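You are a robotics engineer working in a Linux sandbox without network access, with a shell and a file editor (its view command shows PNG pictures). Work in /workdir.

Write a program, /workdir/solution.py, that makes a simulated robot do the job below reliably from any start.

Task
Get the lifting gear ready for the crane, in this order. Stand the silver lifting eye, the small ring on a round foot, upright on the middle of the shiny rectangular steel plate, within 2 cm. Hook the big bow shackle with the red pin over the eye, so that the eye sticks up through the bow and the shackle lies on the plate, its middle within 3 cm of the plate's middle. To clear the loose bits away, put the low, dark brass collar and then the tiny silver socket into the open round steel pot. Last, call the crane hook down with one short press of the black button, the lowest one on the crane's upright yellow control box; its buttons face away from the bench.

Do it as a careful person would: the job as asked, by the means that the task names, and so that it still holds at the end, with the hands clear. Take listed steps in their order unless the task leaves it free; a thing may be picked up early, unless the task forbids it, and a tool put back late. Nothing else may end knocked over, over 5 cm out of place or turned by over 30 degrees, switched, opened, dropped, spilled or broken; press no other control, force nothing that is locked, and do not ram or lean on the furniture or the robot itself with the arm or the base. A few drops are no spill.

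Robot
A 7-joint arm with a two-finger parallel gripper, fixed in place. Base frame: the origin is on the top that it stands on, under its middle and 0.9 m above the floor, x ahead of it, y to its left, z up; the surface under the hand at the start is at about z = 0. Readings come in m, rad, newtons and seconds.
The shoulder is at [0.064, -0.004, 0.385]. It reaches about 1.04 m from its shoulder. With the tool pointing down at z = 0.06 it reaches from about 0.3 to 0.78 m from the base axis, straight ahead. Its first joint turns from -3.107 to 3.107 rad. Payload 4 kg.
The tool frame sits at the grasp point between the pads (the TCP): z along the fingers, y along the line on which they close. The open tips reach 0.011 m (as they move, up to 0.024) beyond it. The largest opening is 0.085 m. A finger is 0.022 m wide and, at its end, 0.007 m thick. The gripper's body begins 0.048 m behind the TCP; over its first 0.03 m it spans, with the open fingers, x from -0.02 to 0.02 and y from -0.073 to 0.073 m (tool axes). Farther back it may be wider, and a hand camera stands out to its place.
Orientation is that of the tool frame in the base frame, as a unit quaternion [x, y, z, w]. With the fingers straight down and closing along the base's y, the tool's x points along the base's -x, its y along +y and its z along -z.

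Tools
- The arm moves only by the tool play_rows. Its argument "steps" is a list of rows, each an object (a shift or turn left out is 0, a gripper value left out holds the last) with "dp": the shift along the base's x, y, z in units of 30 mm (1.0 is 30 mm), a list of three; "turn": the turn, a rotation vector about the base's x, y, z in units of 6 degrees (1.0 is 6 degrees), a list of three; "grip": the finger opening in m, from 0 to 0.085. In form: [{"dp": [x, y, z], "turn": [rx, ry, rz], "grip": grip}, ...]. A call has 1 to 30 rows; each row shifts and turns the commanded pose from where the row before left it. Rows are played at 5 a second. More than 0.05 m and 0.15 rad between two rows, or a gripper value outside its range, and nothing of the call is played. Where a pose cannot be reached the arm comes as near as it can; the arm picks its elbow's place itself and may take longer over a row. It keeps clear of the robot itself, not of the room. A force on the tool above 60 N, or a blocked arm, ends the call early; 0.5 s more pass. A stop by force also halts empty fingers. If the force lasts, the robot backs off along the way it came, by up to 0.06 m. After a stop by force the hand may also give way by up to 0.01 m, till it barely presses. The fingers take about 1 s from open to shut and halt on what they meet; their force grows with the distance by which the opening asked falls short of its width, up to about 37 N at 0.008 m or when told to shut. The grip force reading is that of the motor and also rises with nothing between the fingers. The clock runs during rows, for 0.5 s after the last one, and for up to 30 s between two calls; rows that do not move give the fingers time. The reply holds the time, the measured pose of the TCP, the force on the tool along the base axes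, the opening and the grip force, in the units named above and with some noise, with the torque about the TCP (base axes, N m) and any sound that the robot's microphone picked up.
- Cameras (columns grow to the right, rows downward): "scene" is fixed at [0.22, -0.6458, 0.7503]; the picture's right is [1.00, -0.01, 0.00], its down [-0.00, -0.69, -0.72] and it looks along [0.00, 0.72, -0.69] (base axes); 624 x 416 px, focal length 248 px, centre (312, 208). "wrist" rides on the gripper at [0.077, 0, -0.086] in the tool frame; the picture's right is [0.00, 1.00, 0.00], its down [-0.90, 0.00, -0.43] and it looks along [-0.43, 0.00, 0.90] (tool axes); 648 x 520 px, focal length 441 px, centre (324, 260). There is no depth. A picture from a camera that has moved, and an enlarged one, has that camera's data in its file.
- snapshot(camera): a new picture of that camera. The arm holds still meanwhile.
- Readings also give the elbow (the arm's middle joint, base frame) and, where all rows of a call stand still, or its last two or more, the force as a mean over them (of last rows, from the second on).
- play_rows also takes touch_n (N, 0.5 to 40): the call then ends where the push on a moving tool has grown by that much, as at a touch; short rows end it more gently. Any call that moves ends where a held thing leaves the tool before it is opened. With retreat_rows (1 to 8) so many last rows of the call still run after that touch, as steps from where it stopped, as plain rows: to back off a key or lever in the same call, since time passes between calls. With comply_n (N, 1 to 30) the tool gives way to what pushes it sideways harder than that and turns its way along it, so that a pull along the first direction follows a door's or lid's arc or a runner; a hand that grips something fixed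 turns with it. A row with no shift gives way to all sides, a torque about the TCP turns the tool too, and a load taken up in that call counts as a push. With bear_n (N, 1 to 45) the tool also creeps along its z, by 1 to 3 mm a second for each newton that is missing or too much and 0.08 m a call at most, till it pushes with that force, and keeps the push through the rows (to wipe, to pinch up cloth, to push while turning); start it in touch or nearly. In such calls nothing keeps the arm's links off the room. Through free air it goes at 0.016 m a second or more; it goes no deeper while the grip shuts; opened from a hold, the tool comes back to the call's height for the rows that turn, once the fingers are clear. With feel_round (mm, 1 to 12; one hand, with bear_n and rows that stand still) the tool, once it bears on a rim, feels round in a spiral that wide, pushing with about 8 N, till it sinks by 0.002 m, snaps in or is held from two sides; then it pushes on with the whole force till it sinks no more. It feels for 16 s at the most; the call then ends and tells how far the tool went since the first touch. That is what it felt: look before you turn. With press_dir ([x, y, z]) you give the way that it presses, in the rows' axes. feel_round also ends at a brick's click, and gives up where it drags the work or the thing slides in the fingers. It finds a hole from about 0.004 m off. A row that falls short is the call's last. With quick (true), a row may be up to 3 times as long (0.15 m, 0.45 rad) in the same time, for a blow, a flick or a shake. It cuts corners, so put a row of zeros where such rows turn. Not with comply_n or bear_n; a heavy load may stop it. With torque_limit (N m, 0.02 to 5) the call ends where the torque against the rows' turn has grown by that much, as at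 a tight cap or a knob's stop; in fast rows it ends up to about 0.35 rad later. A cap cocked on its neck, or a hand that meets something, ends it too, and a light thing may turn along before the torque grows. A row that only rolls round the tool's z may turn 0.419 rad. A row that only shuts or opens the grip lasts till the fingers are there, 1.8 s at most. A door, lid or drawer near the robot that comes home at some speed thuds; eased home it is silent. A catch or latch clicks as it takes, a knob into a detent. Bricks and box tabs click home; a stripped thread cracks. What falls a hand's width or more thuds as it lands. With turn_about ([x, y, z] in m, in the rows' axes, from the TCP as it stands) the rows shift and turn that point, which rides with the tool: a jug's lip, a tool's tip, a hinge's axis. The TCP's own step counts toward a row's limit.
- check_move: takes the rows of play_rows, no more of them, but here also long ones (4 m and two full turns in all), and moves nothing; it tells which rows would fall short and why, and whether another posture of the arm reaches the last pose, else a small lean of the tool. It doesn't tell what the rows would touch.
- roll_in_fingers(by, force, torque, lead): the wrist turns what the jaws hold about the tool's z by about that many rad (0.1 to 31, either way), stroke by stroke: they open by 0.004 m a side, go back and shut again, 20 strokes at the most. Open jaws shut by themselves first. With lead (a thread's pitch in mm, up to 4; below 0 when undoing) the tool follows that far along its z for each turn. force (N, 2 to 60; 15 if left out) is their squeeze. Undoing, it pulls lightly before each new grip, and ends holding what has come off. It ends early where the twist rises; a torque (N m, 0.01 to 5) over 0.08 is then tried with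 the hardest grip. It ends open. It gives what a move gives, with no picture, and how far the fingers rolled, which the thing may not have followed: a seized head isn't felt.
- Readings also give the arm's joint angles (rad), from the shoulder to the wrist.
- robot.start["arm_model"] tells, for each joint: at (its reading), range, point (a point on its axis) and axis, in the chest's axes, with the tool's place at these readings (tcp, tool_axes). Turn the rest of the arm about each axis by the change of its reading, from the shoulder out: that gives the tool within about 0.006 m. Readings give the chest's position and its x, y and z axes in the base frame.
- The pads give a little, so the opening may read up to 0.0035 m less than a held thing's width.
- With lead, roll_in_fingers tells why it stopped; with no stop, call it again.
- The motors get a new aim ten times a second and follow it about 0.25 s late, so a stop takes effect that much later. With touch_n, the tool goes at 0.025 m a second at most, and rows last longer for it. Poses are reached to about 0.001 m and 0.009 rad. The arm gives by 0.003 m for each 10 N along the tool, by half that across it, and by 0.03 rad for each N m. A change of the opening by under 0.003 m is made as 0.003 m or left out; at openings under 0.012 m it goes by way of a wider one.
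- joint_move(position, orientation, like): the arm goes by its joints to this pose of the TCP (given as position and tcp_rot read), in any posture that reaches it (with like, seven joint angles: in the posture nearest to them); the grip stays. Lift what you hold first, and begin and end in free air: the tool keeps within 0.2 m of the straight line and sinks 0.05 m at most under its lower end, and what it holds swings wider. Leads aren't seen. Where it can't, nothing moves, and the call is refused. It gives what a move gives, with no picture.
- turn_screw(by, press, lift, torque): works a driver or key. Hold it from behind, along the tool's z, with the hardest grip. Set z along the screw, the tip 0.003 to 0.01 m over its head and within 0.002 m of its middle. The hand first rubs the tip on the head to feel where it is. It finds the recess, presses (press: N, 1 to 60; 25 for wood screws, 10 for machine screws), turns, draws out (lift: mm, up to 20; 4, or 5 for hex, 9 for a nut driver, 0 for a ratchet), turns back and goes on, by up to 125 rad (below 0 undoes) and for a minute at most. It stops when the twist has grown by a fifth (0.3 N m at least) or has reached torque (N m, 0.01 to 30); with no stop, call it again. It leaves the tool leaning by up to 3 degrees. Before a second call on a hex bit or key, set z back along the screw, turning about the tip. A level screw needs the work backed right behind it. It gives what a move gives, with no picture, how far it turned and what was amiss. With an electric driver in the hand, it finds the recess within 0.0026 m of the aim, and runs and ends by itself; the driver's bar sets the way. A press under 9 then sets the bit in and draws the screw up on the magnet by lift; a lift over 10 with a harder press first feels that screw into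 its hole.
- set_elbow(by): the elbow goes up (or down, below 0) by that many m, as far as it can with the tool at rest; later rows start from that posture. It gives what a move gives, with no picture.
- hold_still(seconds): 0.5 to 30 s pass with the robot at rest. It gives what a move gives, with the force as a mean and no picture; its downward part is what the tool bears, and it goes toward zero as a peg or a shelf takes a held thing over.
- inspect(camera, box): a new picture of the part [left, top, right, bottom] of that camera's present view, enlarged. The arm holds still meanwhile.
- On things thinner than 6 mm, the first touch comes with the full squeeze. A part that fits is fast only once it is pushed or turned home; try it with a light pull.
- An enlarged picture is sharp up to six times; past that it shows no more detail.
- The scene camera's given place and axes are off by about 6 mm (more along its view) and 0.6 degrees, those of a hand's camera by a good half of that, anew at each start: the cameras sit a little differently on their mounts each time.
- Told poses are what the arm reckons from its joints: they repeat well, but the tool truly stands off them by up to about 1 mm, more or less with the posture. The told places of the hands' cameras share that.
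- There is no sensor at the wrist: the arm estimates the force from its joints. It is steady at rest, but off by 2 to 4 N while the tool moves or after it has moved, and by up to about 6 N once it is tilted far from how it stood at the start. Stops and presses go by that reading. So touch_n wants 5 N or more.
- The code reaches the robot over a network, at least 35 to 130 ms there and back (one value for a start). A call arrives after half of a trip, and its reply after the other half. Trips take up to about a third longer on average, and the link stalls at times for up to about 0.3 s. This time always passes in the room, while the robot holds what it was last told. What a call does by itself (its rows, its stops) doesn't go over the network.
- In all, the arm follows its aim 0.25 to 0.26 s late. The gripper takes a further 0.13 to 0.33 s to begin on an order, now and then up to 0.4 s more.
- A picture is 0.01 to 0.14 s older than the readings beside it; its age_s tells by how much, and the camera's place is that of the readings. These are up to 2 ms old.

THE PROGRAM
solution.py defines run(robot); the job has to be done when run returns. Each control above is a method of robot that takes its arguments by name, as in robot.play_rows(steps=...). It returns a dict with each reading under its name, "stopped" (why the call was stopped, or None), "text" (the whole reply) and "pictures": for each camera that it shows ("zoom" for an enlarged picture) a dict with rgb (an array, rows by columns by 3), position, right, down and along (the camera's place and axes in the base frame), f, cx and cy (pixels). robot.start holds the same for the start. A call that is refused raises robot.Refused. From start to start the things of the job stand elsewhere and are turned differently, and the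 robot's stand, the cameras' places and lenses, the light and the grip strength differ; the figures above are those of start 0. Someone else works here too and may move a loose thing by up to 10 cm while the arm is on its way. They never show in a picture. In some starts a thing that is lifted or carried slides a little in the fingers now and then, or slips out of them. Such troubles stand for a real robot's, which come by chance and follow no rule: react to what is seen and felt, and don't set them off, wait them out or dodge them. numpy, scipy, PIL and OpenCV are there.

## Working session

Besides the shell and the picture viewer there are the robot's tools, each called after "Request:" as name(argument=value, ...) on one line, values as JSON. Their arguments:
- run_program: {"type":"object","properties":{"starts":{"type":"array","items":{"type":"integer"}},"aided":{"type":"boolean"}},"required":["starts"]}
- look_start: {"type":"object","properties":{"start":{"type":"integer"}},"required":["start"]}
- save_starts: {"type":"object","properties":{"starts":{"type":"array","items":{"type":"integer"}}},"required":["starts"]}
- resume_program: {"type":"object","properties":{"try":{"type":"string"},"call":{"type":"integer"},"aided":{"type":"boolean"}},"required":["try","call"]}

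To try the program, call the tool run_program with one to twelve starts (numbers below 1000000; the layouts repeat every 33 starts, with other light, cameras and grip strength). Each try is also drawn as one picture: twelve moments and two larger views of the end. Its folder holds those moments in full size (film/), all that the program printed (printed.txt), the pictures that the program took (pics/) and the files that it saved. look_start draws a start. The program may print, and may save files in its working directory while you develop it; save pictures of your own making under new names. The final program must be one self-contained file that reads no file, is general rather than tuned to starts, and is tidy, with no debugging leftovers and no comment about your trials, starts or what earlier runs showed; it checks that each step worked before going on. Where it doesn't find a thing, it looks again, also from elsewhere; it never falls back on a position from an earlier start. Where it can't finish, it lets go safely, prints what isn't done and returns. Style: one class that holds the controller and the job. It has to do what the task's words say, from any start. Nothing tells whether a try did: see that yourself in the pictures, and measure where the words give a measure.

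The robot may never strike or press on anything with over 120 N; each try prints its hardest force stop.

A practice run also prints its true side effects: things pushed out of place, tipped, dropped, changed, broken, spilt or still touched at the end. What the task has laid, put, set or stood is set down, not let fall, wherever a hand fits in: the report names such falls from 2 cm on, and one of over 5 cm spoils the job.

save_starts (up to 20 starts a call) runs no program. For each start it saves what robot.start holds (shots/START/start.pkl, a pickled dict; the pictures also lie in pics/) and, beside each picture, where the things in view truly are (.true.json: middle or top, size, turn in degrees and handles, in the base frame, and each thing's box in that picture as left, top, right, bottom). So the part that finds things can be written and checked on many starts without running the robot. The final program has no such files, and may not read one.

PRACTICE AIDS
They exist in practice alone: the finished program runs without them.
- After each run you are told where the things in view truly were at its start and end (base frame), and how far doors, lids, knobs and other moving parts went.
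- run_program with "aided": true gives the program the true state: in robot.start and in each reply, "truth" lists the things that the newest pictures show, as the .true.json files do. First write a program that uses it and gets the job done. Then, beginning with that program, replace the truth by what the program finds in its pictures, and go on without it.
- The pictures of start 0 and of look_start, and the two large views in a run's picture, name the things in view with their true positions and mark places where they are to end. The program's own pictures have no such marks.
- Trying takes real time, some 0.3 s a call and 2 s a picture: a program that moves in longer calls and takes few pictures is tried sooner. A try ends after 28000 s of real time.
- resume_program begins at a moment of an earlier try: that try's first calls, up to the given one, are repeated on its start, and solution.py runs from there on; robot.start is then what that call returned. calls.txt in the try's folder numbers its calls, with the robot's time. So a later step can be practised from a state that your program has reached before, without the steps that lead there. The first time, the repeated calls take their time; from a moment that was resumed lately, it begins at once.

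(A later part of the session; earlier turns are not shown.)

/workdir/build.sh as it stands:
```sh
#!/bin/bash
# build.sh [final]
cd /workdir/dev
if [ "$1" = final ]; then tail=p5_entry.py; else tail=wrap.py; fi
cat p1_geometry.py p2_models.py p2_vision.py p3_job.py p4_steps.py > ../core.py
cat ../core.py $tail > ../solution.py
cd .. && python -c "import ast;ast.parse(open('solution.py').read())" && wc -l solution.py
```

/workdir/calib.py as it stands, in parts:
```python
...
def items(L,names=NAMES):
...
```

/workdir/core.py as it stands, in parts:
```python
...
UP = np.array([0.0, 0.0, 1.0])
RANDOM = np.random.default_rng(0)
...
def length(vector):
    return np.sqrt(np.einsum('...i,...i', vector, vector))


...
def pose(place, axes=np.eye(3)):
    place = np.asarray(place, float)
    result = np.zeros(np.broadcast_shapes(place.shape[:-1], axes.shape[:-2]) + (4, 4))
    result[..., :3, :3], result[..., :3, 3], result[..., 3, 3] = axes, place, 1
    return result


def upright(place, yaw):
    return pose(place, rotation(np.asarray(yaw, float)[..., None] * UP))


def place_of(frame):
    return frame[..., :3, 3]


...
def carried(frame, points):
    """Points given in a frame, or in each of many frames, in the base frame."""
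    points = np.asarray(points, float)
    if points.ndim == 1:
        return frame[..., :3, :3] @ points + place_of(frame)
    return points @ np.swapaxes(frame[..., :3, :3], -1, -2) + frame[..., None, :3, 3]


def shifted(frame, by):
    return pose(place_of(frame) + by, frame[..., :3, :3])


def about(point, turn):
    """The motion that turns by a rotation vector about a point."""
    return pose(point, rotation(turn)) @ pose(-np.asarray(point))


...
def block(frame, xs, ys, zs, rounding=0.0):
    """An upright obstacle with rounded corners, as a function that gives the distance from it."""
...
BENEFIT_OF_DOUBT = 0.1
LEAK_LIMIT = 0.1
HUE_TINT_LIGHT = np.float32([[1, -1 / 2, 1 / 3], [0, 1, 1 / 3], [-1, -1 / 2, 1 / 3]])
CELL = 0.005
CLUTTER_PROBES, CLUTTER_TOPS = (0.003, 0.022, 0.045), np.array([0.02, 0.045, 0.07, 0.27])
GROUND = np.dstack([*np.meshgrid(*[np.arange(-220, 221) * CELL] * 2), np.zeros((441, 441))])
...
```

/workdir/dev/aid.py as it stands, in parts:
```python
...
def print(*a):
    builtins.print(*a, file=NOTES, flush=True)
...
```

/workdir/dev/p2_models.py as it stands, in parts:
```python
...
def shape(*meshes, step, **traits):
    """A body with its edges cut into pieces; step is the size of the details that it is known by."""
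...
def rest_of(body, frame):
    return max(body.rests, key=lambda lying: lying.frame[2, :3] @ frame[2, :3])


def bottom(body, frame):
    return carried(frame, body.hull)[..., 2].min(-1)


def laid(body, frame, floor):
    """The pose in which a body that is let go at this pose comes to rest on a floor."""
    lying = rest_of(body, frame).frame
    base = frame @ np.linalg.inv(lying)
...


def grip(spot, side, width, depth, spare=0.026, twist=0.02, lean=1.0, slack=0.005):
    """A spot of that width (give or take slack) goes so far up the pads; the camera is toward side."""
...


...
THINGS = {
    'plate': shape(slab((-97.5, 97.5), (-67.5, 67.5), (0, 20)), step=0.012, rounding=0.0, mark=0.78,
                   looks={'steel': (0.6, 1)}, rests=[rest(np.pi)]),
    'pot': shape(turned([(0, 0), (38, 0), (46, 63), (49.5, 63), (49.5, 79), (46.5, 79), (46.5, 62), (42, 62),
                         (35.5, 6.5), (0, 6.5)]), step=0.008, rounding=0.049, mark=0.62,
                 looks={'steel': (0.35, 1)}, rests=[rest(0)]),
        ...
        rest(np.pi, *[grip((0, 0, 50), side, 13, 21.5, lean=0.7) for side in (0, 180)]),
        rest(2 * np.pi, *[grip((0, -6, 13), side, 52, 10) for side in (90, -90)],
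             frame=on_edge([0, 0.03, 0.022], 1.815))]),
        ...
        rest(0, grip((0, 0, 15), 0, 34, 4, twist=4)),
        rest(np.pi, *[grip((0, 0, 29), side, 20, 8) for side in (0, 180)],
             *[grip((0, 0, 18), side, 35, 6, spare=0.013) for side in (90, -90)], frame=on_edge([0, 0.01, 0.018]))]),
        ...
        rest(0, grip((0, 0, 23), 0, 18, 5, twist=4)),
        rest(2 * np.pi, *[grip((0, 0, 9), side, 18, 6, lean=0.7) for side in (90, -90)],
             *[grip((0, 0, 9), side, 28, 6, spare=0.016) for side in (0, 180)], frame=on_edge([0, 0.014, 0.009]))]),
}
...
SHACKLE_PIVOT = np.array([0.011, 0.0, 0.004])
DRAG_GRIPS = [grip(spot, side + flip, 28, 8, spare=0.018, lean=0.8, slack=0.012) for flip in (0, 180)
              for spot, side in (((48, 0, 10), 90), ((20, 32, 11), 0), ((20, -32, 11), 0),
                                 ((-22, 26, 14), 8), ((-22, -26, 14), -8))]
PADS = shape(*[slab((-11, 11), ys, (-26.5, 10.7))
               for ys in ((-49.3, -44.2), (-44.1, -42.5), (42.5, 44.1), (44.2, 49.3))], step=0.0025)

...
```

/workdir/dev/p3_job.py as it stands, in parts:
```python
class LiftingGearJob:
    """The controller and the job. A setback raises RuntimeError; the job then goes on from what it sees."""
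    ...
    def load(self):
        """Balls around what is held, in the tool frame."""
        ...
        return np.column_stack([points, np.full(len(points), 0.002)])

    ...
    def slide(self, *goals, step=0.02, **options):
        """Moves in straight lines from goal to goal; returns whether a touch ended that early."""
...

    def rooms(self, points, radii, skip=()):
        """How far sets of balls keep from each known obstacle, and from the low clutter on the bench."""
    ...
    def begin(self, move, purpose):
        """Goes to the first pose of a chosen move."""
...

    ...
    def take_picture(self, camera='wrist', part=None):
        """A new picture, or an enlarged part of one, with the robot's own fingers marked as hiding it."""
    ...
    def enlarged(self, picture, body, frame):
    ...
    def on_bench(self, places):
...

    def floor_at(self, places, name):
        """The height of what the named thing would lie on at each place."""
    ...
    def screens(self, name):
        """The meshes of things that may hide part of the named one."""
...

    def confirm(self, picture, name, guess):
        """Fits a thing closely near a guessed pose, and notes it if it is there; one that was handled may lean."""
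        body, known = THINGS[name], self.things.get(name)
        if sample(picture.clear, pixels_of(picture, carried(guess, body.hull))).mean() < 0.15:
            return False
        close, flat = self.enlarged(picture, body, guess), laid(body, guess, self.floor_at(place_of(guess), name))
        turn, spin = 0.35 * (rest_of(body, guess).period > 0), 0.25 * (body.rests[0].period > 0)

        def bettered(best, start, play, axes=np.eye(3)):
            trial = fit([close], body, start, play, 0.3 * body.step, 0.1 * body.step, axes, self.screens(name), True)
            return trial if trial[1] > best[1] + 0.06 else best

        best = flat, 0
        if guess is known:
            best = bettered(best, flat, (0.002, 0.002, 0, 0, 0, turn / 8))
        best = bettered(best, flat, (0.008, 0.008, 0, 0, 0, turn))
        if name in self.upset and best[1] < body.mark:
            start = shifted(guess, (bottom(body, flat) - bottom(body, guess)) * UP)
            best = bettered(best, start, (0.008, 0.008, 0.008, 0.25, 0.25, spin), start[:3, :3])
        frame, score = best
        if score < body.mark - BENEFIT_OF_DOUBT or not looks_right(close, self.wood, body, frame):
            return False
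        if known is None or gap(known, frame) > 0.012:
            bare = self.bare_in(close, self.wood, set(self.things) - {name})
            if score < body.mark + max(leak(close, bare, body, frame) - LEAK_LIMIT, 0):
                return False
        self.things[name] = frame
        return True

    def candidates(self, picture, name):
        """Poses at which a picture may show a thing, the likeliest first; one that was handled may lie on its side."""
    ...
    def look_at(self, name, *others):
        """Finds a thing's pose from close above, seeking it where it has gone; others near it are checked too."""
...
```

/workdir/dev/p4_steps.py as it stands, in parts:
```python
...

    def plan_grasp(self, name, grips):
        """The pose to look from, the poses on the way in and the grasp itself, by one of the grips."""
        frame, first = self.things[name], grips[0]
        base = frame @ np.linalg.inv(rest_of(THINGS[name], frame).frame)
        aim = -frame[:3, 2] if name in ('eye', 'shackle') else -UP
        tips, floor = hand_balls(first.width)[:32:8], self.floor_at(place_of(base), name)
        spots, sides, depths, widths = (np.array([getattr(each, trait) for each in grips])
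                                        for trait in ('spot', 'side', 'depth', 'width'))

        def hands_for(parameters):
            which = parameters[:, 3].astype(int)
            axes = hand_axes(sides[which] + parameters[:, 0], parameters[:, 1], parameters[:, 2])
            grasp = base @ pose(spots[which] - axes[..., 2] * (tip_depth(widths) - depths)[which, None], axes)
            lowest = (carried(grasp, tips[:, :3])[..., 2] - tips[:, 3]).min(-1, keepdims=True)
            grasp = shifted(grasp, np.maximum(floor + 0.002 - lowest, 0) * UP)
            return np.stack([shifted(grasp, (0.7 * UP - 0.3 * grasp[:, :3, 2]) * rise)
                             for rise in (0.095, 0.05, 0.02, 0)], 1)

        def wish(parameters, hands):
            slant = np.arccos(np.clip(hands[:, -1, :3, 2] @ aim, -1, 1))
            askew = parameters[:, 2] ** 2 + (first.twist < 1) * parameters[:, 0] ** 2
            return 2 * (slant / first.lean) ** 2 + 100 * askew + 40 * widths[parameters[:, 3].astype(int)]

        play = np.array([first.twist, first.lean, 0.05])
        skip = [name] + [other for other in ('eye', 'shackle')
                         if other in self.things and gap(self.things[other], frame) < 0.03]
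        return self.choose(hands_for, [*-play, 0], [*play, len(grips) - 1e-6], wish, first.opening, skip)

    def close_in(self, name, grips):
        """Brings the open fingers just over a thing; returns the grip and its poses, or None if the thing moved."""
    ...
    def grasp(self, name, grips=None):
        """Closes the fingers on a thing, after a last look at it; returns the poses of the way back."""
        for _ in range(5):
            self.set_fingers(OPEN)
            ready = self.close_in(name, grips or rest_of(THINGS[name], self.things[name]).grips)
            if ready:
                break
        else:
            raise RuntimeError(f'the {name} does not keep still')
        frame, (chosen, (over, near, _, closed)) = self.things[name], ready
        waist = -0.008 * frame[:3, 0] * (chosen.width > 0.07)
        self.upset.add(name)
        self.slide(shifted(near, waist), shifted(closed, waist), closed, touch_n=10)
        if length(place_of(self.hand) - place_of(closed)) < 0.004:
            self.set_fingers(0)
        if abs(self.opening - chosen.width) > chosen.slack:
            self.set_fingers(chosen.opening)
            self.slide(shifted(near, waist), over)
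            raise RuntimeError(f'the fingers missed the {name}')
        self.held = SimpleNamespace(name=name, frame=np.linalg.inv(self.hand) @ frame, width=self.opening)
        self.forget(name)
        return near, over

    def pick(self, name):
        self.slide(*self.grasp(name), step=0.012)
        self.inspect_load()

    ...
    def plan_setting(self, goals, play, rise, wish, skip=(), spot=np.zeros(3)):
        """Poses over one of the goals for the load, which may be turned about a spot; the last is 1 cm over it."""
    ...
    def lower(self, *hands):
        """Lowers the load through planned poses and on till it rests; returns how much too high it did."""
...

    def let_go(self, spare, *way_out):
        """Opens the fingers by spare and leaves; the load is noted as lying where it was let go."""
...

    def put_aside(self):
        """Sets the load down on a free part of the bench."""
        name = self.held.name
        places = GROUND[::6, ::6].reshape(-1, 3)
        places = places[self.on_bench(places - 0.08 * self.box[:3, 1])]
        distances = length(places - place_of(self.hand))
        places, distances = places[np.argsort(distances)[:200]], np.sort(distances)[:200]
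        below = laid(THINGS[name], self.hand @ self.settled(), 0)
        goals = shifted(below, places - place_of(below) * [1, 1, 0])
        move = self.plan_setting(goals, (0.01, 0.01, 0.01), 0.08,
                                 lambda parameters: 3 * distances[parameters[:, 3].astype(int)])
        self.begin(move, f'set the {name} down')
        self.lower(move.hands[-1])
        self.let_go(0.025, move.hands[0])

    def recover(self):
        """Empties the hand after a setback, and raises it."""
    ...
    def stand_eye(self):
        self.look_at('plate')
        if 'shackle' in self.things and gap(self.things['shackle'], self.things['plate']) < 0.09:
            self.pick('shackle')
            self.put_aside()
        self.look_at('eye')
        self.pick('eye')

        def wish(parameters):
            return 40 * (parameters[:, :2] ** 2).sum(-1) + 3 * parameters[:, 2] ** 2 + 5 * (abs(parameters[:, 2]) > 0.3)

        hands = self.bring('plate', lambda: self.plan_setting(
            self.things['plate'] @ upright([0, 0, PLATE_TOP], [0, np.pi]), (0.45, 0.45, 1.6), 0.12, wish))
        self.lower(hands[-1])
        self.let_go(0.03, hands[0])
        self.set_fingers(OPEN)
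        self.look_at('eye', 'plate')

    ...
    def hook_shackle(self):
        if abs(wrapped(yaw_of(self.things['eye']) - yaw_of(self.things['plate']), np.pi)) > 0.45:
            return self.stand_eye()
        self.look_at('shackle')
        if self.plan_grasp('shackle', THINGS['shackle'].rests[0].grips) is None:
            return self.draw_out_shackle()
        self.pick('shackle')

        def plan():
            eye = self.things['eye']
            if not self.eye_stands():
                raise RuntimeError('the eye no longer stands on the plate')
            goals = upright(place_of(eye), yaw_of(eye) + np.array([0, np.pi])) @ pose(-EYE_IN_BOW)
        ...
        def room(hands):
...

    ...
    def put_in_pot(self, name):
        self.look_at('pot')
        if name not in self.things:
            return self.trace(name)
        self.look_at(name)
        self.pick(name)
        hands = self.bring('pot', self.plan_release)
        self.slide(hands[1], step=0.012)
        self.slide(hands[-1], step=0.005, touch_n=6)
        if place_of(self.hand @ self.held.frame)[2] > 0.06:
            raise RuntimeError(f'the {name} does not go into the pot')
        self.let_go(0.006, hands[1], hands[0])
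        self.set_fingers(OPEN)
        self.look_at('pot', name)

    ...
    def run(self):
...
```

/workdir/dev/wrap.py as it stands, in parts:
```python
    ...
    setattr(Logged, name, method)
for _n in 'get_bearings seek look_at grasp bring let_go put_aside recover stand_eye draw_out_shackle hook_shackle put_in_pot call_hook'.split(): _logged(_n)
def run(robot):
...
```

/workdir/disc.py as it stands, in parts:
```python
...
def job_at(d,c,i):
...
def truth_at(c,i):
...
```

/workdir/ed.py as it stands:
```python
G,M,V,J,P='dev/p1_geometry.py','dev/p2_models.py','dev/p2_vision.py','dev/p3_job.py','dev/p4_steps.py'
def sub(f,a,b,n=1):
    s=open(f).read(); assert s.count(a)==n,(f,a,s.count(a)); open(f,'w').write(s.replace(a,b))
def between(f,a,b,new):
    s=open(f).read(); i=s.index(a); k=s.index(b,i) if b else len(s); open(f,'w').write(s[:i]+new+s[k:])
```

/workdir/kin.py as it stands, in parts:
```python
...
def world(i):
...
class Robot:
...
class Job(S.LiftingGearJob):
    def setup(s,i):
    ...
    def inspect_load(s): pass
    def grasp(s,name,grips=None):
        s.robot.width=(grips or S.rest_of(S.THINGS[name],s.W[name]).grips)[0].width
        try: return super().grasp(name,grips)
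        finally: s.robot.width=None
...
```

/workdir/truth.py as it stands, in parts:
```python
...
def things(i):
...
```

```bash
cd /workdir && export OMP_NUM_THREADS=1 OPENBLAS_NUM_THREADS=1 && python - <<'EOF'
from ed import *
sub(J,"""        close, flat = self.enlarged(picture, body, guess), laid(body, guess, self.floor_at(place_of(guess), name))
""","""        close = self.enlarged(picture, body, guess)
        flat = laid(body, guess, self.floor_at(carried(guess, body.middle), name))
""")
sub(J,"""            start = shifted(guess, (bottom(body, flat) - bottom(body, guess)) * UP)
            best = bettered(best, start, (0.008, 0.008, 0.008, 0.25, 0.25, spin), start[:3, :3])
""","""            for floor in np.unique(self.floor_at(carried(guess, body.hull), name)):
                start = shifted(guess, (floor - bottom(body, guess)) * UP)
                best = bettered(best, start, (0.008, 0.008, 0.008, 0.25, 0.25, spin), start[:3, :3])
""")
EOF
./build.sh; python reconf.py 017_start14 018_start14 | grep -v 'true 180'; grep -n -E '^3(0|1|2)[0-9] ' runs/017_start14/notes.txt | cut -c1-140 | head -24; python rl.py 017_start14 312 319 327 raw
```

```text
1584 solution.py
017_start14 312 eye False False was [4, -2, -12] 125 true 127 0.024
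018_start14 173 socket False False was [1, -1, 2] 89 true 90 0.014
{'eye': (25, 26), 'shackle': (7, 7), 'collar': (1, 1), 'socket': (0, 1)}
235:300 t480 c98   confirm eye True 0.81/0.81   err [0, 0, 0] yaw 0 tilt 0/0
236:303 t487 c99   load eye  [17, 0, 49] err [0, 0, 0] yaw -0 tilt 1/0 op 0.0129
237:303 t487 c99 bring plate
238:303 t487 c99   plan plan_setting [0.0, 0.0, 0.0, 1.0]
239:304 t487 c99 stopped stopped in row 8: the held thing left the tool; th [1.2, -0.4, -1.5]
240:304 t490 c99 SETBACK the eye slipped out of the fingers
241:304 t490 c99 recover
242:306 t492 c99 stand_eye
243:306 t492 c99 look_at plate
244:308 t496 c100   confirm plate True 0.89/0.89   err [1, -1, 0] yaw -0 tilt 0/0
245:308 t496 c100 look_at eye
246:308 t496 c100 seek ['eye']
247:311 t498 c103   confirm eye False 0.34/0.34/0.36   err [8, 1, 7] yaw -1 tilt 0/127
248:312 t498 c103   confirm eye True 0.28/0.32/0.69  leak 0.04 err [4, -2, -12] yaw 4 tilt 125/127
249:315 t505 c104   confirm eye True 0.50/0.58/0.64   err [0, -3, -12] yaw 0 tilt 125/127
250:315 t505 c104 grasp eye
251:316 t507 c104   plan plan_grasp [0.01, -0.14, -0.03, 1.07]
252:319 t510 c105   confirm eye True 0.25/0.41/0.68   err [0, -2, 0] yaw 1 tilt 137/127
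253:320 t511 c105   plan plan_grasp [0.0, 0.07, -0.02, 1.12]
254:323 t513 c105   confirm eye True 0.67/0.67   err [0, -2, 0] yaw 1 tilt 137/127
255:327 t515 c105   confirm eye True 0.57/0.56/0.63   err [0, -2, 0] yaw -0 tilt 137/127
```

View /workdir/view/m.png

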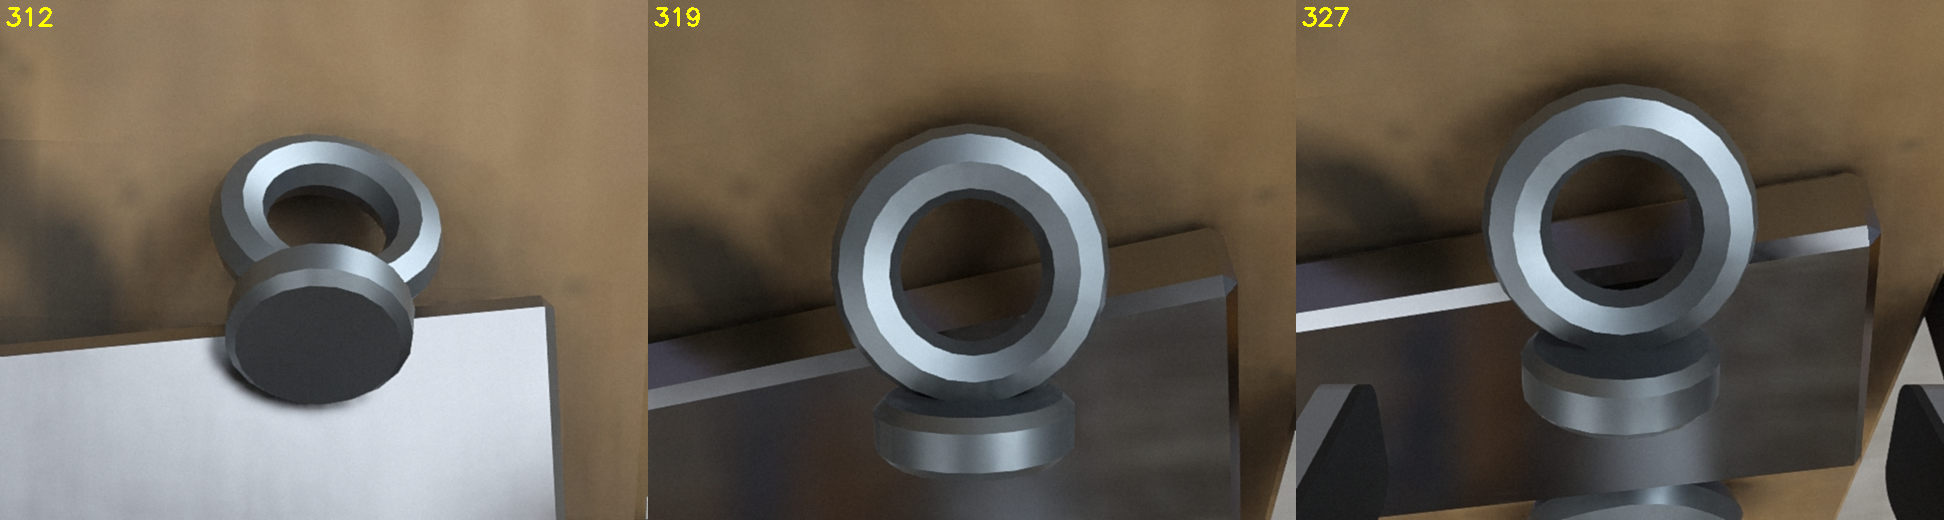

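```bash
cd /workdir && export OMP_NUM_THREADS=1 OPENBLAS_NUM_THREADS=1 && cat > /tmp/t14.py <<'EOF'
import sys; sys.path.insert(0,'/workdir')
from disc import *
d,c=load('017_start14')
print([(i,c[i][0]) for i in range(308,314)])
j=job_at(d,c,310); j.upset={'eye'}; p=j.take_picture(); j.robot.i=312; z=j.take_picture(part=[1]); j.enlarged=lambda *a:z
T=truth_at(c,312)['lifting eye']; b=S.THINGS['eye']
_f=S.fit
def fit(*a,**k):
    r=_f(*a,**k); log.append(round(float(r[1]),2)); return r
S.fit=fit
for rep in range(4):
  log=[]
  for g in j.candidates(p,'eye')[:5]:
    j.things.pop('eye',None); log=[]; t=time.time(); ok=j.confirm(z,'eye',g); f=j.things.get('eye',g)
    print(rep,ok,log,np.round(1000*(S.carried(g,[0,0,.031])-T['centre'])),int(np.degrees(np.arccos(g[2,2]))),np.round(1000*(S.carried(f,[0,0,.031])-T['centre'])),int(np.degrees(np.arccos(f[2,2]))),'%.1fs'%(time.time()-t))
  j.things.pop('eye',None)
EOF
python /tmp/t14.py; python - <<'EOF'
from ed import *
sub(J,"0.25 * (body.rests[0].period > 0)","0.3 * (body.rests[0].period > 0)")
sub(J,"(0.008, 0.008, 0.008, 0.25, 0.25, spin)","(0.01, 0.01, 0.01, 0.35, 0.3, spin)")
EOF
./build.sh; python /tmp/t14.py
```

```text
[(308, 'snapshot'), (309, 'play_rows'), (310, 'snapshot'), (311, 'inspect'), (312, 'inspect'), (313, 'play_rows')]
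0 False [] [-153. -148.   -9.] 103 [-153. -148.   -9.] 103 0.0s
0 False [0.3, 0.48, 0.41] [ 4. -3. -9.] 103 [ 4. -3. -9.] 103 0.5s
0 False [0.28, 0.27] [8. 4. 7.] 0 [8. 4. 7.] 0 0.2s
1 False [] [-153. -148.   -9.] 103 [-153. -148.   -9.] 103 0.0s
1 False [0.3, 0.46, 0.41] [ 4. -3. -9.] 103 [ 4. -3. -9.] 103 0.5s
2 False [] [-154. -148.   -9.] 103 [-154. -148.   -9.] 103 0.0s
2 False [0.31, 0.47, 0.41] [ 4. -3. -9.] 103 [ 4. -3. -9.] 103 0.4s
2 False [0.27, 0.26] [8. 5. 7.] 0 [8. 5. 7.] 0 0.2s
3 False [] [-152. -148.   -9.] 103 [-152. -148.   -9.] 103 0.0s
3 False [0.31, 0.46, 0.41] [ 4. -3. -9.] 103 [ 4. -3. -9.] 103 0.5s
1584 solution.py
[(308, 'snapshot'), (309, 'play_rows'), (310, 'snapshot'), (311, 'inspect'), (312, 'inspect'), (313, 'play_rows')]
0 False [] [-153. -148.   -9.] 103 [-153. -148.   -9.] 103 0.0s
0 True [0.3, 0.49, 0.6] [ 4. -3. -9.] 103 [-3. -2. 18.] 126 0.5s
0 False [0.28, 0.28] [8. 4. 7.] 0 [8. 4. 7.] 0 0.2s
1 False [] [-153. -148.   -9.] 103 [-153. -148.   -9.] 103 0.0s
1 True [0.3, 0.46, 0.66] [ 4. -3. -9.] 103 [-3. -3. 18.] 128 0.4s
2 False [] [-154. -148.   -9.] 103 [-154. -148.   -9.] 103 0.0s
2 False [0.31, 0.46, 0.47] [ 4. -3. -9.] 103 [ 4. -3. -9.] 103 0.4s
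2 False [0.27, 0.3] [8. 5. 7.] 0 [8. 5. 7.] 0 0.2s
3 False [] [-152. -148.   -9.] 103 [-152. -148.   -9.] 103 0.0s
3 True [0.31, 0.47, 0.63] [ 4. -3. -9.] 103 [-3. -3. 18.] 128 0.4s
```

```bash
cd /workdir && export OMP_NUM_THREADS=1 OPENBLAS_NUM_THREADS=1 && python - <<'EOF'
from ed import *
between(J,"        if name in self.upset and best[1] < body.mark:","        frame, score = best\n","""        if name in self.upset and best[1] < body.mark:
            floors = np.unique(self.floor_at(carried(guess, body.hull), name))
            leans = about(carried(guess, body.middle), LEANS[:5 if spin else 3] @ guess[:3, :3].T) @ guess
            best = bettered(best, [shifted(lean, (floor - bottom(body, lean)) * UP) for lean in leans for floor in floors],
                            (0.01, 0.01, 0.01, 0.15, 0.15, spin), guess[:3, :3])
""")
between(J,"        def bettered(best, start","        if name in self.upset","""        def bettered(best, starts, play, axes=np.eye(3)):
            trial = max((fit([close], body, start, play, 0.3 * body.step, 0.1 * body.step, axes, screens, True)
                         for start in starts), key=lambda result: result[1])
            return trial if trial[1] > best[1] + 0.06 else best

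        best = flat, 0
        if guess is known:
            best = bettered(best, [flat], (0.002, 0.002, 0, 0, 0, turn / 8))
        best = bettered(best, [flat], (0.008, 0.008, 0, 0, 0, turn))
""")
sub(J,"0.3 * (body.rests[0].period > 0)","0.2 * (body.rests[0].period > 0)")
sub(J,"        close = self.enlarged(picture, body, guess)\n","        close, screens = self.enlarged(picture, body, guess), self.screens(name)\n")
sub(V,"LEAK_LIMIT = 0.1\n","LEAK_LIMIT = 0.1\nLEANS = 0.35 * np.array([(0, 0, 0), (1, 0, 0), (-1, 0, 0), (0, 1, 0), (0, -1, 0)])\n")
EOF
./build.sh; python /tmp/t14.py
```

```text
1587 solution.py
[(308, 'snapshot'), (309, 'play_rows'), (310, 'snapshot'), (311, 'inspect'), (312, 'inspect'), (313, 'play_rows')]
0 False [] [-153. -148.   -9.] 103 [-153. -148.   -9.] 103 0.0s
0 True [0.3, 0.46, 0.41, 0.82, 0.66, 0.26, 0.18, 0.41, 0.36, 0.45, 0.39] [ 4. -3. -9.] 103 [ 2. -2. -2.] 127 1.5s
0 False [0.26, 0.25, 0.3, 0.25, 0.24, 0.3] [8. 4. 7.] 0 [8. 4. 7.] 0 0.6s
1 False [] [-153. -148.   -9.] 103 [-153. -148.   -9.] 103 0.0s
1 True [0.31, 0.47, 0.41, 0.82, 0.66, 0.23, 0.18, 0.41, 0.35, 0.45, 0.4] [ 4. -3. -9.] 103 [ 2. -2. -2.] 127 1.5s
1 False [0.3, 0.26, 0.3, 0.26, 0.24, 0.3] [8. 4. 7.] 0 [8. 4. 7.] 0 0.6s
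2 False [] [-153. -148.   -9.] 103 [-153. -148.   -9.] 103 0.0s
2 True [0.31, 0.47, 0.4, 0.82, 0.66, 0.23, 0.18, 0.41, 0.36, 0.47, 0.4] [ 4. -3. -9.] 103 [ 2. -2. -2.] 127 1.4s
2 False [0.29, 0.29, 0.3, 0.24, 0.24, 0.29] [8. 3. 7.] 0 [8. 3. 7.] 0 0.6s
3 False [] [-153. -148.   -9.] 103 [-153. -148.   -9.] 103 0.0s
3 True [0.31, 0.47, 0.41, 0.82, 0.66, 0.24, 0.17, 0.41, 0.36, 0.47, 0.41] [ 3. -3. -9.] 103 [ 2. -2. -2.] 127 1.4s
3 False [0.27, 0.29, 0.3, 0.26, 0.23, 0.3] [8. 3. 7.] 0 [8. 3. 7.] 0 0.6s
```

```bash
cd /workdir && export OMP_NUM_THREADS=1 OPENBLAS_NUM_THREADS=1 && python - <<'EOF'
from ed import *
sub(J,"LEANS[:5 if spin else 3]","LEANS")
sub(J,"best[1] < body.mark:\n            floors","best[1] < (0.72 if spin else body.mark):\n            floors")
EOF
./build.sh; (python reconf.py 020 016 > /tmp/a.txt 2>&1 & python reconf.py 017 018 > /tmp/b.txt 2>&1; wait; cat /tmp/a.txt /tmp/b.txt | grep -v 'true 180')
```

```text
1587 solution.py
016_start2 121 plate False False was [-1, -2, 0] 0 true 0 0.01
016_start2 151 plate False False was [0, 0, 0] 0 true 0 0.01
016_start2 224 socket True ([-4, -5, -19], 89) was [-4, -5, -18] 89 true 52 0.034
016_start2 230 plate False False was [0, 0, 0] 0 true 0 0.01
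016_start2 243 plate False False was [0, 0, 0] 0 true 0 0.01
016_start2 256 plate False False was [0, 0, 0] 0 true 0 0.01
016_start2 269 plate False False was [0, 0, 0] 0 true 0 0.01
016_start7 228 socket True ([-1, -1, -19], 0) was [-1, -1, -19] 0 true 0 0.04
020_start100 254 socket False False was [4, 6, -17] 89 true 51 0.033
020_start105 163 socket True ([-1, -3, -16], 14) was [-2, -5, -21] 9 true 23 0.038
020_start122 133 socket True ([7, -9, -17], 8) was [6, -8, -14] 7 true 17 0.039
020_start128 106 plate False False was [3, 1, 0] 0 true 0 0.01
020_start128 136 plate False False was [3, 1, 0] 0 true 0 0.01
020_start128 202 plate False False was [1, 2, 0] 0 true 0 0.01
{'eye': (136, 136), 'shackle': (50, 50), 'collar': (36, 36), 'socket': (15, 16), 'plate': (0, 9)}
017_start20 157 socket True ([0, -1, -20], 0) was [0, -1, -20] 0 true 0 0.04
017_start27 136 socket True ([1, -7, -19], 0) was [1, -7, -19] 0 true 13 0.039
018_start14 173 socket False False was [1, -1, 2] 89 true 90 0.014
{'eye': (83, 83), 'shackle': (26, 26), 'collar': (55, 55), 'socket': (10, 11)}
```

```bash
cd /workdir && export OMP_NUM_THREADS=1 OPENBLAS_NUM_THREADS=1 && (python kin.py 0 4 13 26 > /tmp/k0.txt 2>&1 & python kin.py 1 14 32 > /tmp/k1.txt 2>&1; wait; sort -n /tmp/k0.txt /tmp/k1.txt); cat > fuzz.py <<'EOF'
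"""Kinematic mock with things dropped at random places, lying."""
import sys,time,numpy as np, core as S, kin as K
rng=np.random.default_rng(int(sys.argv[1])); S.ROUNDS=8
for rep in range(int(sys.argv[2])):
    i=int(rng.integers(33)); j=K.Job(K.Robot(i)); j.setup(i); n=sys.argv[3]; b=S.THINGS[n]
    src=S.place_of(j.W[n]); dst=S.place_of(j.W['plate' if n in ('eye','shackle') else 'pot'])
    for _ in range(100):
        p=src+rng.uniform(0,1)**2*(dst-src)+np.append(rng.normal(size=2)*(0.05 if n=='socket' else 0.03),0)
        f=S.upright(p,rng.uniform(-np.pi,np.pi))@b.rests[-1].frame
        j.things={k:v for k,v in j.W.items() if k!=n}; j.box=j.B
        if j.rooms(S.carried(f,b.hull),0)[0].min()>0.001 and j.on_bench(p-0.03*j.B[:3,1]): break
    j.W[n]=f; j.things={}; j.box=None
    j.run(); bad=[x for x in j.notes if not x.startswith(('c fall','s fall','DRAW'))]
    if bad: print(i,n,np.round(p[:2],2),'r %.2f'%S.length(p-S.SHOULDER*[1,1,0]),bad[:7],flush=True)
print('done',sys.argv)
EOF
(python fuzz.py 1 16 eye > /tmp/f0.txt 2>&1 & python fuzz.py 2 20 socket > /tmp/f1.txt 2>&1; wait; cat /tmp/f0.txt /tmp/f1.txt | cut -c1-200)
```

```text
0 cpu 18 t 151 ['no plan_grasp', 'DRAG', 'c fall 19 off 16 lean 14', 's fall 9 off 28 lean 9']
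1 cpu 12 t 142 ['DRAW-IN 0.000 0.01', 'c fall 20 off 17 lean 15', 's fall 13 off 24 lean 14']
4 cpu 18 t 167 ['no plan_grasp', 'DRAG', 'c fall 24 off 25 lean 32', 's fall 27 off 25 lean 28']
13 cpu 12 t 126 ['DRAW-IN 0.006 1.41', 'c fall 25 off 20 lean 33', 's fall 23 off 9 lean 31']
14 cpu 12 t 144 ['DRAW-IN 0.048 10.91', 'c fall 29 off 24 lean 36', 's fall 23 off 12 lean 36']
26 cpu 12 t 140 ['c fall 20 off 18 lean 20', 's fall 10 off 35 lean 8']
32 cpu 18 t 156 ['no plan_grasp', 'DRAG', 'c fall 27 off 17 lean 17', 's fall 16 off 33 lean 23']
Not done: stand the eye on the plate (there is no clear way to take the eye)
Not done: hook the shackle over the eye (there is no clear way to take the eye)
Not done: put the collar into the pot (there is no clear way to take the eye)
Not done: put the socket into the pot (there is no clear way to take the eye)
Not done: call the hook down (there is no clear way to take the eye)
28 eye [ 0.4  -0.18] r 0.38 ['no plan_grasp', 'recover', 'no plan_grasp', 'recover', 'no plan_grasp', 'recover', 'no plan_grasp']
done ['fuzz.py', '1', '16', 'eye']
Not done: put the socket into the pot (the fingers missed the socket)
Not done: call the hook down (the fingers missed the socket)
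22 socket [ 0.76 -0.16] r 0.72 ['recover', 'recover', 'recover', 'recover', 'recover']
Not done: put the socket into the pot (there is no clear way to take the socket)
Not done: call the hook down (there is no clear way to take the socket)
14 socket [0.62 0.62] r 0.84 ['no plan_grasp', 'recover', 'no plan_grasp', 'recover', 'no plan_grasp', 'recover', 'no plan_grasp']
Not done: put the socket into the pot (the fingers missed the socket)
Not done: call the hook down (the fingers missed the socket)
29 socket [ 0.7  -0.32] r 0.72 ['recover', 'recover', 'recover', 'recover', 'recover']
Not done: put the socket into the pot (the fingers missed the socket)
Not done: call the hook down (the fingers missed the socket)
29 socket [ 0.64 -0.26] r 0.63 ['recover', 'recover', 'recover', 'recover', 'recover']
Not done: put the socket into the pot (the fingers missed the socket)
Not done: call the hook down (the fingers missed the socket)
16 socket [ 0.66 -0.45] r 0.75 ['recover', 'recover', 'recover', 'recover', 'recover']
done ['fuzz.py', '2', '20', 'socket']
```

```bash
cd /workdir && export OMP_NUM_THREADS=1 OPENBLAS_NUM_THREADS=1 && python - <<'EOF'
from ed import *
sub('kin.py',"""    def grasp(s,name,grips=None):
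        s.robot.width=(grips or S.rest_of(S.THINGS[name],s.W[name]).grips)[0].width
""","""    def close_in(s,*a):
        r=super().close_in(*a); s.robot.width=r and r[0].width; return r
    def grasp(s,name,grips=None):
""")
sub(M,"side, 52, 10) for side","side, 52, 10, spare=0.018) for side")
sub('fuzz.py',"    j.run(); bad","""    k={'eye':0,'shackle':1,'collar':2,'socket':3}[n]; st=j.steps
    if k: j.W['eye']=j.W['plate']@S.upright([0,0,0.02],0)
    if k>1: j.W['shackle']=j.W['eye']@S.pose(-S.EYE_IN_BOW)
    j.steps=lambda:st()[k:k+1]; j.give_up=lambda r:j.notes.insert(0,'FAIL')
    j.run(); near=min((round(float(S.block(v,*(S.THINGS[m].middle[:,None]+S.THINGS[m].size[:,None]*[-.5,.5]),S.THINGS[m].rounding)(S.carried(f,b.hull)).min()),3),m) for m,v in K.world(i)[0].items() if m!=n); bad""")
sub('fuzz.py',"bad[:7]","near,bad[:5]")
sub('fuzz.py',"S.ROUNDS=8","S.ROUNDS=4")
EOF
./build.sh; (timeout 560 python fuzz.py 1 80 eye > /tmp/f0.txt 2>&1 & timeout 560 python fuzz.py 2 80 socket > /tmp/f1.txt 2>&1; wait; cat /tmp/f0.txt /tmp/f1.txt | cut -c1-200)
```

```text
1587 solution.py
28 eye [ 0.4  -0.18] r 0.38 (0.004, 'plate') ['FAIL', 'no plan_grasp', 'recover', 'no plan_grasp', 'recover']
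29 eye [ 0.35 -0.13] r 0.32 (0.007, 'shackle') ['FAIL', 'no plan_grasp', 'recover', 'no plan_grasp', 'recover']
31 eye [ 0.27 -0.5 ] r 0.54 (0.014, 'plate') ['FAIL', 'no plan_grasp', 'recover', 'no plan_grasp', 'recover']
27 eye [0.55 0.03] r 0.50 (0.001, 'collar') ['FAIL', 'no plan_grasp', 'recover', 'no plan_grasp', 'recover']
18 eye [ 0.5  -0.08] r 0.44 (0.014, 'shackle') ['FAIL', 'no plan_grasp', 'recover', 'no plan_grasp', 'recover']
24 eye [ 0.39 -0.09] r 0.34 (0.017, 'shackle') ['no plan_setting', 'recover']
6 eye [ 0.43 -0.25] r 0.45 (0.001, 'plate') ['FAIL', 'no plan_grasp', 'recover', 'no plan_grasp', 'recover']
done ['fuzz.py', '1', '80', 'eye']
14 socket [0.62 0.62] r 0.84 (0.02, 'pot') ['FAIL', 'no plan_grasp', 'recover', 'no plan_grasp', 'recover']
8 socket [ 0.54 -0.21] r 0.52 (0.104, 'plate') ['recover']
3 socket [ 0.92 -0.12] r 0.87 (0.016, 'pot') ['FAIL', 'no plan_grasp', 'recover', 'no plan_grasp', 'recover']
31 socket [ 0.47 -0.77] r 0.88 (0.09, 'pot') ['FAIL', 'recover', 'no plan_setting', 'recover', 'no plan_setting']
7 socket [0.63 0.6 ] r 0.83 (0.121, 'collar') ['FAIL', 'no plan_grasp', 'recover', 'no plan_grasp', 'recover']
31 socket [ 0.45 -0.78] r 0.87 (0.104, 'pot') ['FAIL', 'no plan_grasp', 'recover', 'no plan_grasp', 'recover']
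7 socket [0.73 0.52] r 0.85 (0.044, 'pot') ['FAIL', 'no plan_grasp', 'recover', 'no plan_grasp', 'recover']
18 socket [ 0.79 -0.2 ] r 0.76 (0.001, 'pot') ['FAIL', 'no plan_grasp', 'recover', 'no plan_grasp', 'recover']
8 socket [ 0.49 -0.28] r 0.51 (0.048, 'plate') ['recover', 'recover']
14 socket [0.59 0.67] r 0.86 (0.001, 'collar') ['FAIL', 'no plan_grasp', 'recover', 'no plan_grasp', 'recover']
8 socket [ 0.62 -0.27] r 0.62 (0.177, 'plate') ['recover']
done ['fuzz.py', '2', '80', 'socket']
```

```bash
cd /workdir && export OMP_NUM_THREADS=1 OPENBLAS_NUM_THREADS=1 && python - <<'EOF'
from ed import *
sub(M,"grip((0, -6, 13), side, 52, 10, spare=0.018)","grip((0, -5, 13), side, 52, 10, spare=0.018, twist=0.4)")
sub(M,"grip((0, 0, 29), side, 20, 8) for","grip((0, 0, 29), side, 20, 8, twist=0.25, slack=0.007) for")
sub(M,"grip((0, 0, 9), side, 18, 6, lean=0.7) for","grip((0, 0, 9), side, 18, 6, twist=0.35, slack=0.009) for")
sub(M,"side, 28, 6, spare=0.016) for","side, 28, 6, spare=0.016, slack=0.011) for")
sub('fuzz.py',"    j.W[n]=f;","    if len(sys.argv)>4 and str(i) not in sys.argv[4:]: continue\n    j.W[n]=f;")
EOF
./build.sh; (timeout 560 python fuzz.py 1 80 eye 28 29 31 27 18 24 6 > /tmp/f0.txt 2>&1 & timeout 560 python fuzz.py 2 80 socket 14 8 3 31 7 18 > /tmp/f1.txt 2>&1; wait; cat /tmp/f0.txt /tmp/f1.txt | cut -c1-200)
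```

```text
1587 solution.py
28 eye [ 0.4  -0.18] r 0.38 (0.004, 'plate') ['FAIL', 'no plan_grasp', 'recover', 'no plan_grasp', 'recover']
29 eye [ 0.35 -0.13] r 0.32 (0.007, 'shackle') ['FAIL', 'no plan_grasp', 'recover', 'no plan_grasp', 'recover']
31 eye [ 0.27 -0.5 ] r 0.54 (0.014, 'plate') ['FAIL', 'no plan_grasp', 'recover', 'no plan_grasp', 'recover']
27 eye [0.55 0.03] r 0.50 (0.001, 'collar') ['FAIL', 'no plan_grasp', 'recover', 'no plan_grasp', 'recover']
18 eye [ 0.5  -0.08] r 0.44 (0.014, 'shackle') ['FAIL', 'no plan_grasp', 'recover', 'no plan_grasp', 'recover']
6 eye [ 0.43 -0.25] r 0.45 (0.001, 'plate') ['FAIL', 'no plan_grasp', 'recover', 'no plan_grasp', 'recover']
done ['fuzz.py', '1', '80', 'eye', '28', '29', '31', '27', '18', '24', '6']
3 socket [ 0.92 -0.12] r 0.87 (0.016, 'pot') ['FAIL', 'no plan_grasp', 'recover', 'no plan_grasp', 'recover']
14 socket [0.41 0.56] r 0.67 (0.094, 'eye') ['recover']
31 socket [ 0.45 -0.78] r 0.87 (0.104, 'pot') ['FAIL', 'recover', 'no plan_setting', 'recover', 'no plan_setting']
7 socket [0.73 0.52] r 0.85 (0.044, 'pot') ['FAIL', 'no plan_grasp', 'recover', 'no plan_grasp', 'recover']
14 socket [0.59 0.55] r 0.77 (0.048, 'pot') ['recover', 'recover']
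18 socket [ 0.79 -0.2 ] r 0.76 (0.001, 'pot') ['FAIL', 'no plan_grasp', 'recover', 'no plan_grasp', 'recover']
14 socket [0.48 0.6 ] r 0.73 (0.078, 'collar') ['recover']
14 socket [0.59 0.67] r 0.86 (0.001, 'collar') ['FAIL', 'recover', 'no plan_setting', 'recover', 'no plan_setting']
8 socket [ 0.62 -0.27] r 0.62 (0.177, 'plate') ['recover']
done ['fuzz.py', '2', '80', 'socket', '14', '8', '3', '31', '7', '18']
```

```bash
cd /workdir && export OMP_NUM_THREADS=1 OPENBLAS_NUM_THREADS=1 && python - <<'EOF'
from ed import *
sub('fuzz.py',"    j.steps=lambda:st()[k:k+1];","""    def noted(do):
        def f():
            try: do()
            except RuntimeError as e: j.notes.append(str(e)[-28:]); raise
        return f
    j.recover=lambda:S.LiftingGearJob.recover(j)
    j.steps=lambda:[(a,b_,noted(c)) for a,b_,c in st()[k:k+1]];""")
EOF
timeout 560 python fuzz.py 2 80 socket 14 8 31 7 | cut -c1-220
```

```text
31 socket [ 0.47 -0.77] r 0.88 (0.09, 'pot') ['FAIL', 'ket does not go into the pot', 'no plan_setting', 'no plan_setting', 'no plan_setting']
7 socket [0.73 0.52] r 0.85 (0.044, 'pot') ['FAIL', 'no plan_grasp', 'clear way to take the socket', 'no plan_grasp', 'clear way to take the socket']
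14 socket [0.59 0.55] r 0.77 (0.048, 'pot') ['FAIL', 'ket does not go into the pot', 'ket does not go into the pot', 'ket does not go into the pot']
8 socket [ 0.49 -0.28] r 0.51 (0.048, 'plate') ['ket does not go into the pot', 'ket does not go into the pot']
14 socket [0.48 0.6 ] r 0.73 (0.078, 'collar') ['ket does not go into the pot']
14 socket [0.59 0.67] r 0.86 (0.001, 'collar') ['FAIL', 'ket does not go into the pot', 'no plan_setting', 'no plan_setting', 'no plan_setting']
done ['fuzz.py', '2', '80', 'socket', '14', '8', '31', '7']
```

```bash
cd /workdir && export OMP_NUM_THREADS=1 OPENBLAS_NUM_THREADS=1 && python - <<'EOF'
from ed import *
sub(M,"PADS = shape(","END_GRIPS = [grip((0, 1.5, 8), side, 64, 6, spare=0.016, twist=0.2, slack=0.008) for side in (0, 180)]\nPADS = shape(")
sub(M,"DRAG_GRIPS = [","\n# Makeshift grips, only for moving a hemmed-in shackle or a toppled eye to where there is room.\nDRAG_GRIPS = [")
sub(M,"PADS = shape(","\nPADS = shape(")
sub(P,"        if place_of(self.hand @ self.held.frame)[2] > 0.06:","        if carried(self.hand @ self.held.frame, THINGS[name].middle)[2] > 0.065:")
sub(P,"""    def plan_grasp(self, name, grips):
        \"\"\"The pose to look from, the poses on the way in and the grasp itself, by one of the grips.\"\"\"
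        frame, first = self.things[name], grips[0]
""","""    def grips_for(self, name):
        return rest_of(THINGS[name], self.things[name]).grips

    def plan_grasp(self, name, grips):
        \"\"\"The pose to look from, the poses on the way in and the grasp itself, by one of the grips.\"\"\"
        frame, first = self.things[name], grips[0]
""")
sub(P,"grips or rest_of(THINGS[name], self.things[name]).grips)","grips or self.grips_for(name))")
sub(P,"self.plan_grasp('shackle', THINGS['shackle'].rests[0].grips)","self.plan_grasp('shackle', self.grips_for('shackle'))")
sub(P,"""        self.held = SimpleNamespace(name=name, frame=np.linalg.inv(self.hand) @ frame, width=self.opening)
""","""        self.held = SimpleNamespace(name=name, frame=np.linalg.inv(self.hand) @ frame, width=self.opening,
                                    lying=rest_of(THINGS[name], frame).frame)
""")
sub(P,"""    def pick(self, name):
        self.slide(*self.grasp(name), step=0.012)
""","""    def pick(self, name, grips=None):
        self.slide(*self.grasp(name, grips), step=0.012)
""")
between(P,"    def put_aside(self):","        self.lower(move.hands[-1])\n        self.let_go(0.025","""    def put_aside(self):
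        \"\"\"Sets the load down on a free part of the bench, lying as it was found.\"\"\"
        places = GROUND[::4, ::4].reshape(-1, 3)
        places = places[self.on_bench(places - 0.08 * self.box[:3, 1]) & (length(places) < 0.75)]
        distances = length(places - place_of(self.hand))
        places, distances = places[np.argsort(distances)[:600]], np.sort(distances)[:600]
        goals = upright(places, RANDOM.uniform(-np.pi, np.pi, len(places))) @ self.held.lying

        def wish(parameters):
            which = parameters[:, 3].astype(int)
            rooms, low_room = self.rooms(places[which, None] + 0.01 * UP, 0)
            return 3 * distances[which] + 30 * np.maximum(0.09 - np.minimum(rooms.min(0), low_room), 0)

        move = self.plan_setting(goals, (0.01, 0.01, 0.01), 0.08, wish)
        self.begin(move, f'set the {self.held.name} down')
""")
sub(P,"""        self.look_at('eye')
        self.pick('eye')
""","""        self.look_at('eye')
        if self.things['eye'][2, 2] < 0.5 and self.plan_grasp('eye', self.grips_for('eye')) is None:
            self.pick('eye', END_GRIPS)
            return self.put_aside()
        self.pick('eye')
""")
sub('fuzz.py',"S.ROUNDS=4","S.ROUNDS=5")
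EOF
./build.sh; (timeout 560 python fuzz.py 1 80 eye 28 29 31 27 18 24 6 > /tmp/f0.txt 2>&1 & timeout 560 python fuzz.py 2 80 socket 14 8 3 31 7 18 > /tmp/f1.txt 2>&1; wait; cat /tmp/f0.txt /tmp/f1.txt | cut -c1-200)
```

```text
1601 solution.py
28 eye [ 0.4  -0.18] r 0.38 (0.004, 'plate') ['no plan_grasp']
29 eye [ 0.35 -0.13] r 0.32 (0.007, 'shackle') ['no plan_grasp']
31 eye [ 0.27 -0.5 ] r 0.54 (0.014, 'plate') ['no plan_grasp']
27 eye [0.55 0.03] r 0.50 (0.001, 'collar') ['no plan_grasp']
18 eye [ 0.5  -0.08] r 0.44 (0.014, 'shackle') ['no plan_grasp']
6 eye [ 0.43 -0.25] r 0.45 (0.001, 'plate') ['no plan_grasp']
done ['fuzz.py', '1', '80', 'eye', '28', '29', '31', '27', '18', '24', '6']
3 socket [ 0.92 -0.12] r 0.87 (0.016, 'pot') ['FAIL', 'no plan_grasp', 'clear way to take the socket', 'no plan_grasp', 'clear way to take the socket']
7 socket [0.73 0.52] r 0.85 (0.044, 'pot') ['FAIL', 'no plan_grasp', 'clear way to take the socket', 'no plan_grasp', 'clear way to take the socket']
18 socket [ 0.79 -0.2 ] r 0.76 (0.001, 'pot') ['FAIL', 'no plan_grasp', 'clear way to take the socket', 'no plan_grasp', 'clear way to take the socket']
done ['fuzz.py', '2', '80', 'socket', '14', '8', '3', '31', '7', '18']
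```

```bash
cd /workdir && python - <<'EOF'
from ed import *
sub(P,"aim = -frame[:3, 2] if name in ('eye', 'shackle') else -UP","aim = -frame[:3, 2] if name in ('eye', 'shackle') and grips is not END_GRIPS else -UP")
sub('dev/wrap.py',"put_in_pot call_hook'","put_in_pot trace call_hook'")
EOF
./build.sh; python kin.py 3
```

```text
1601 solution.py
3 cpu 11 t 143 ['c fall 25 off 16 lean 23', 's fall 23 off 19 lean 18']
```

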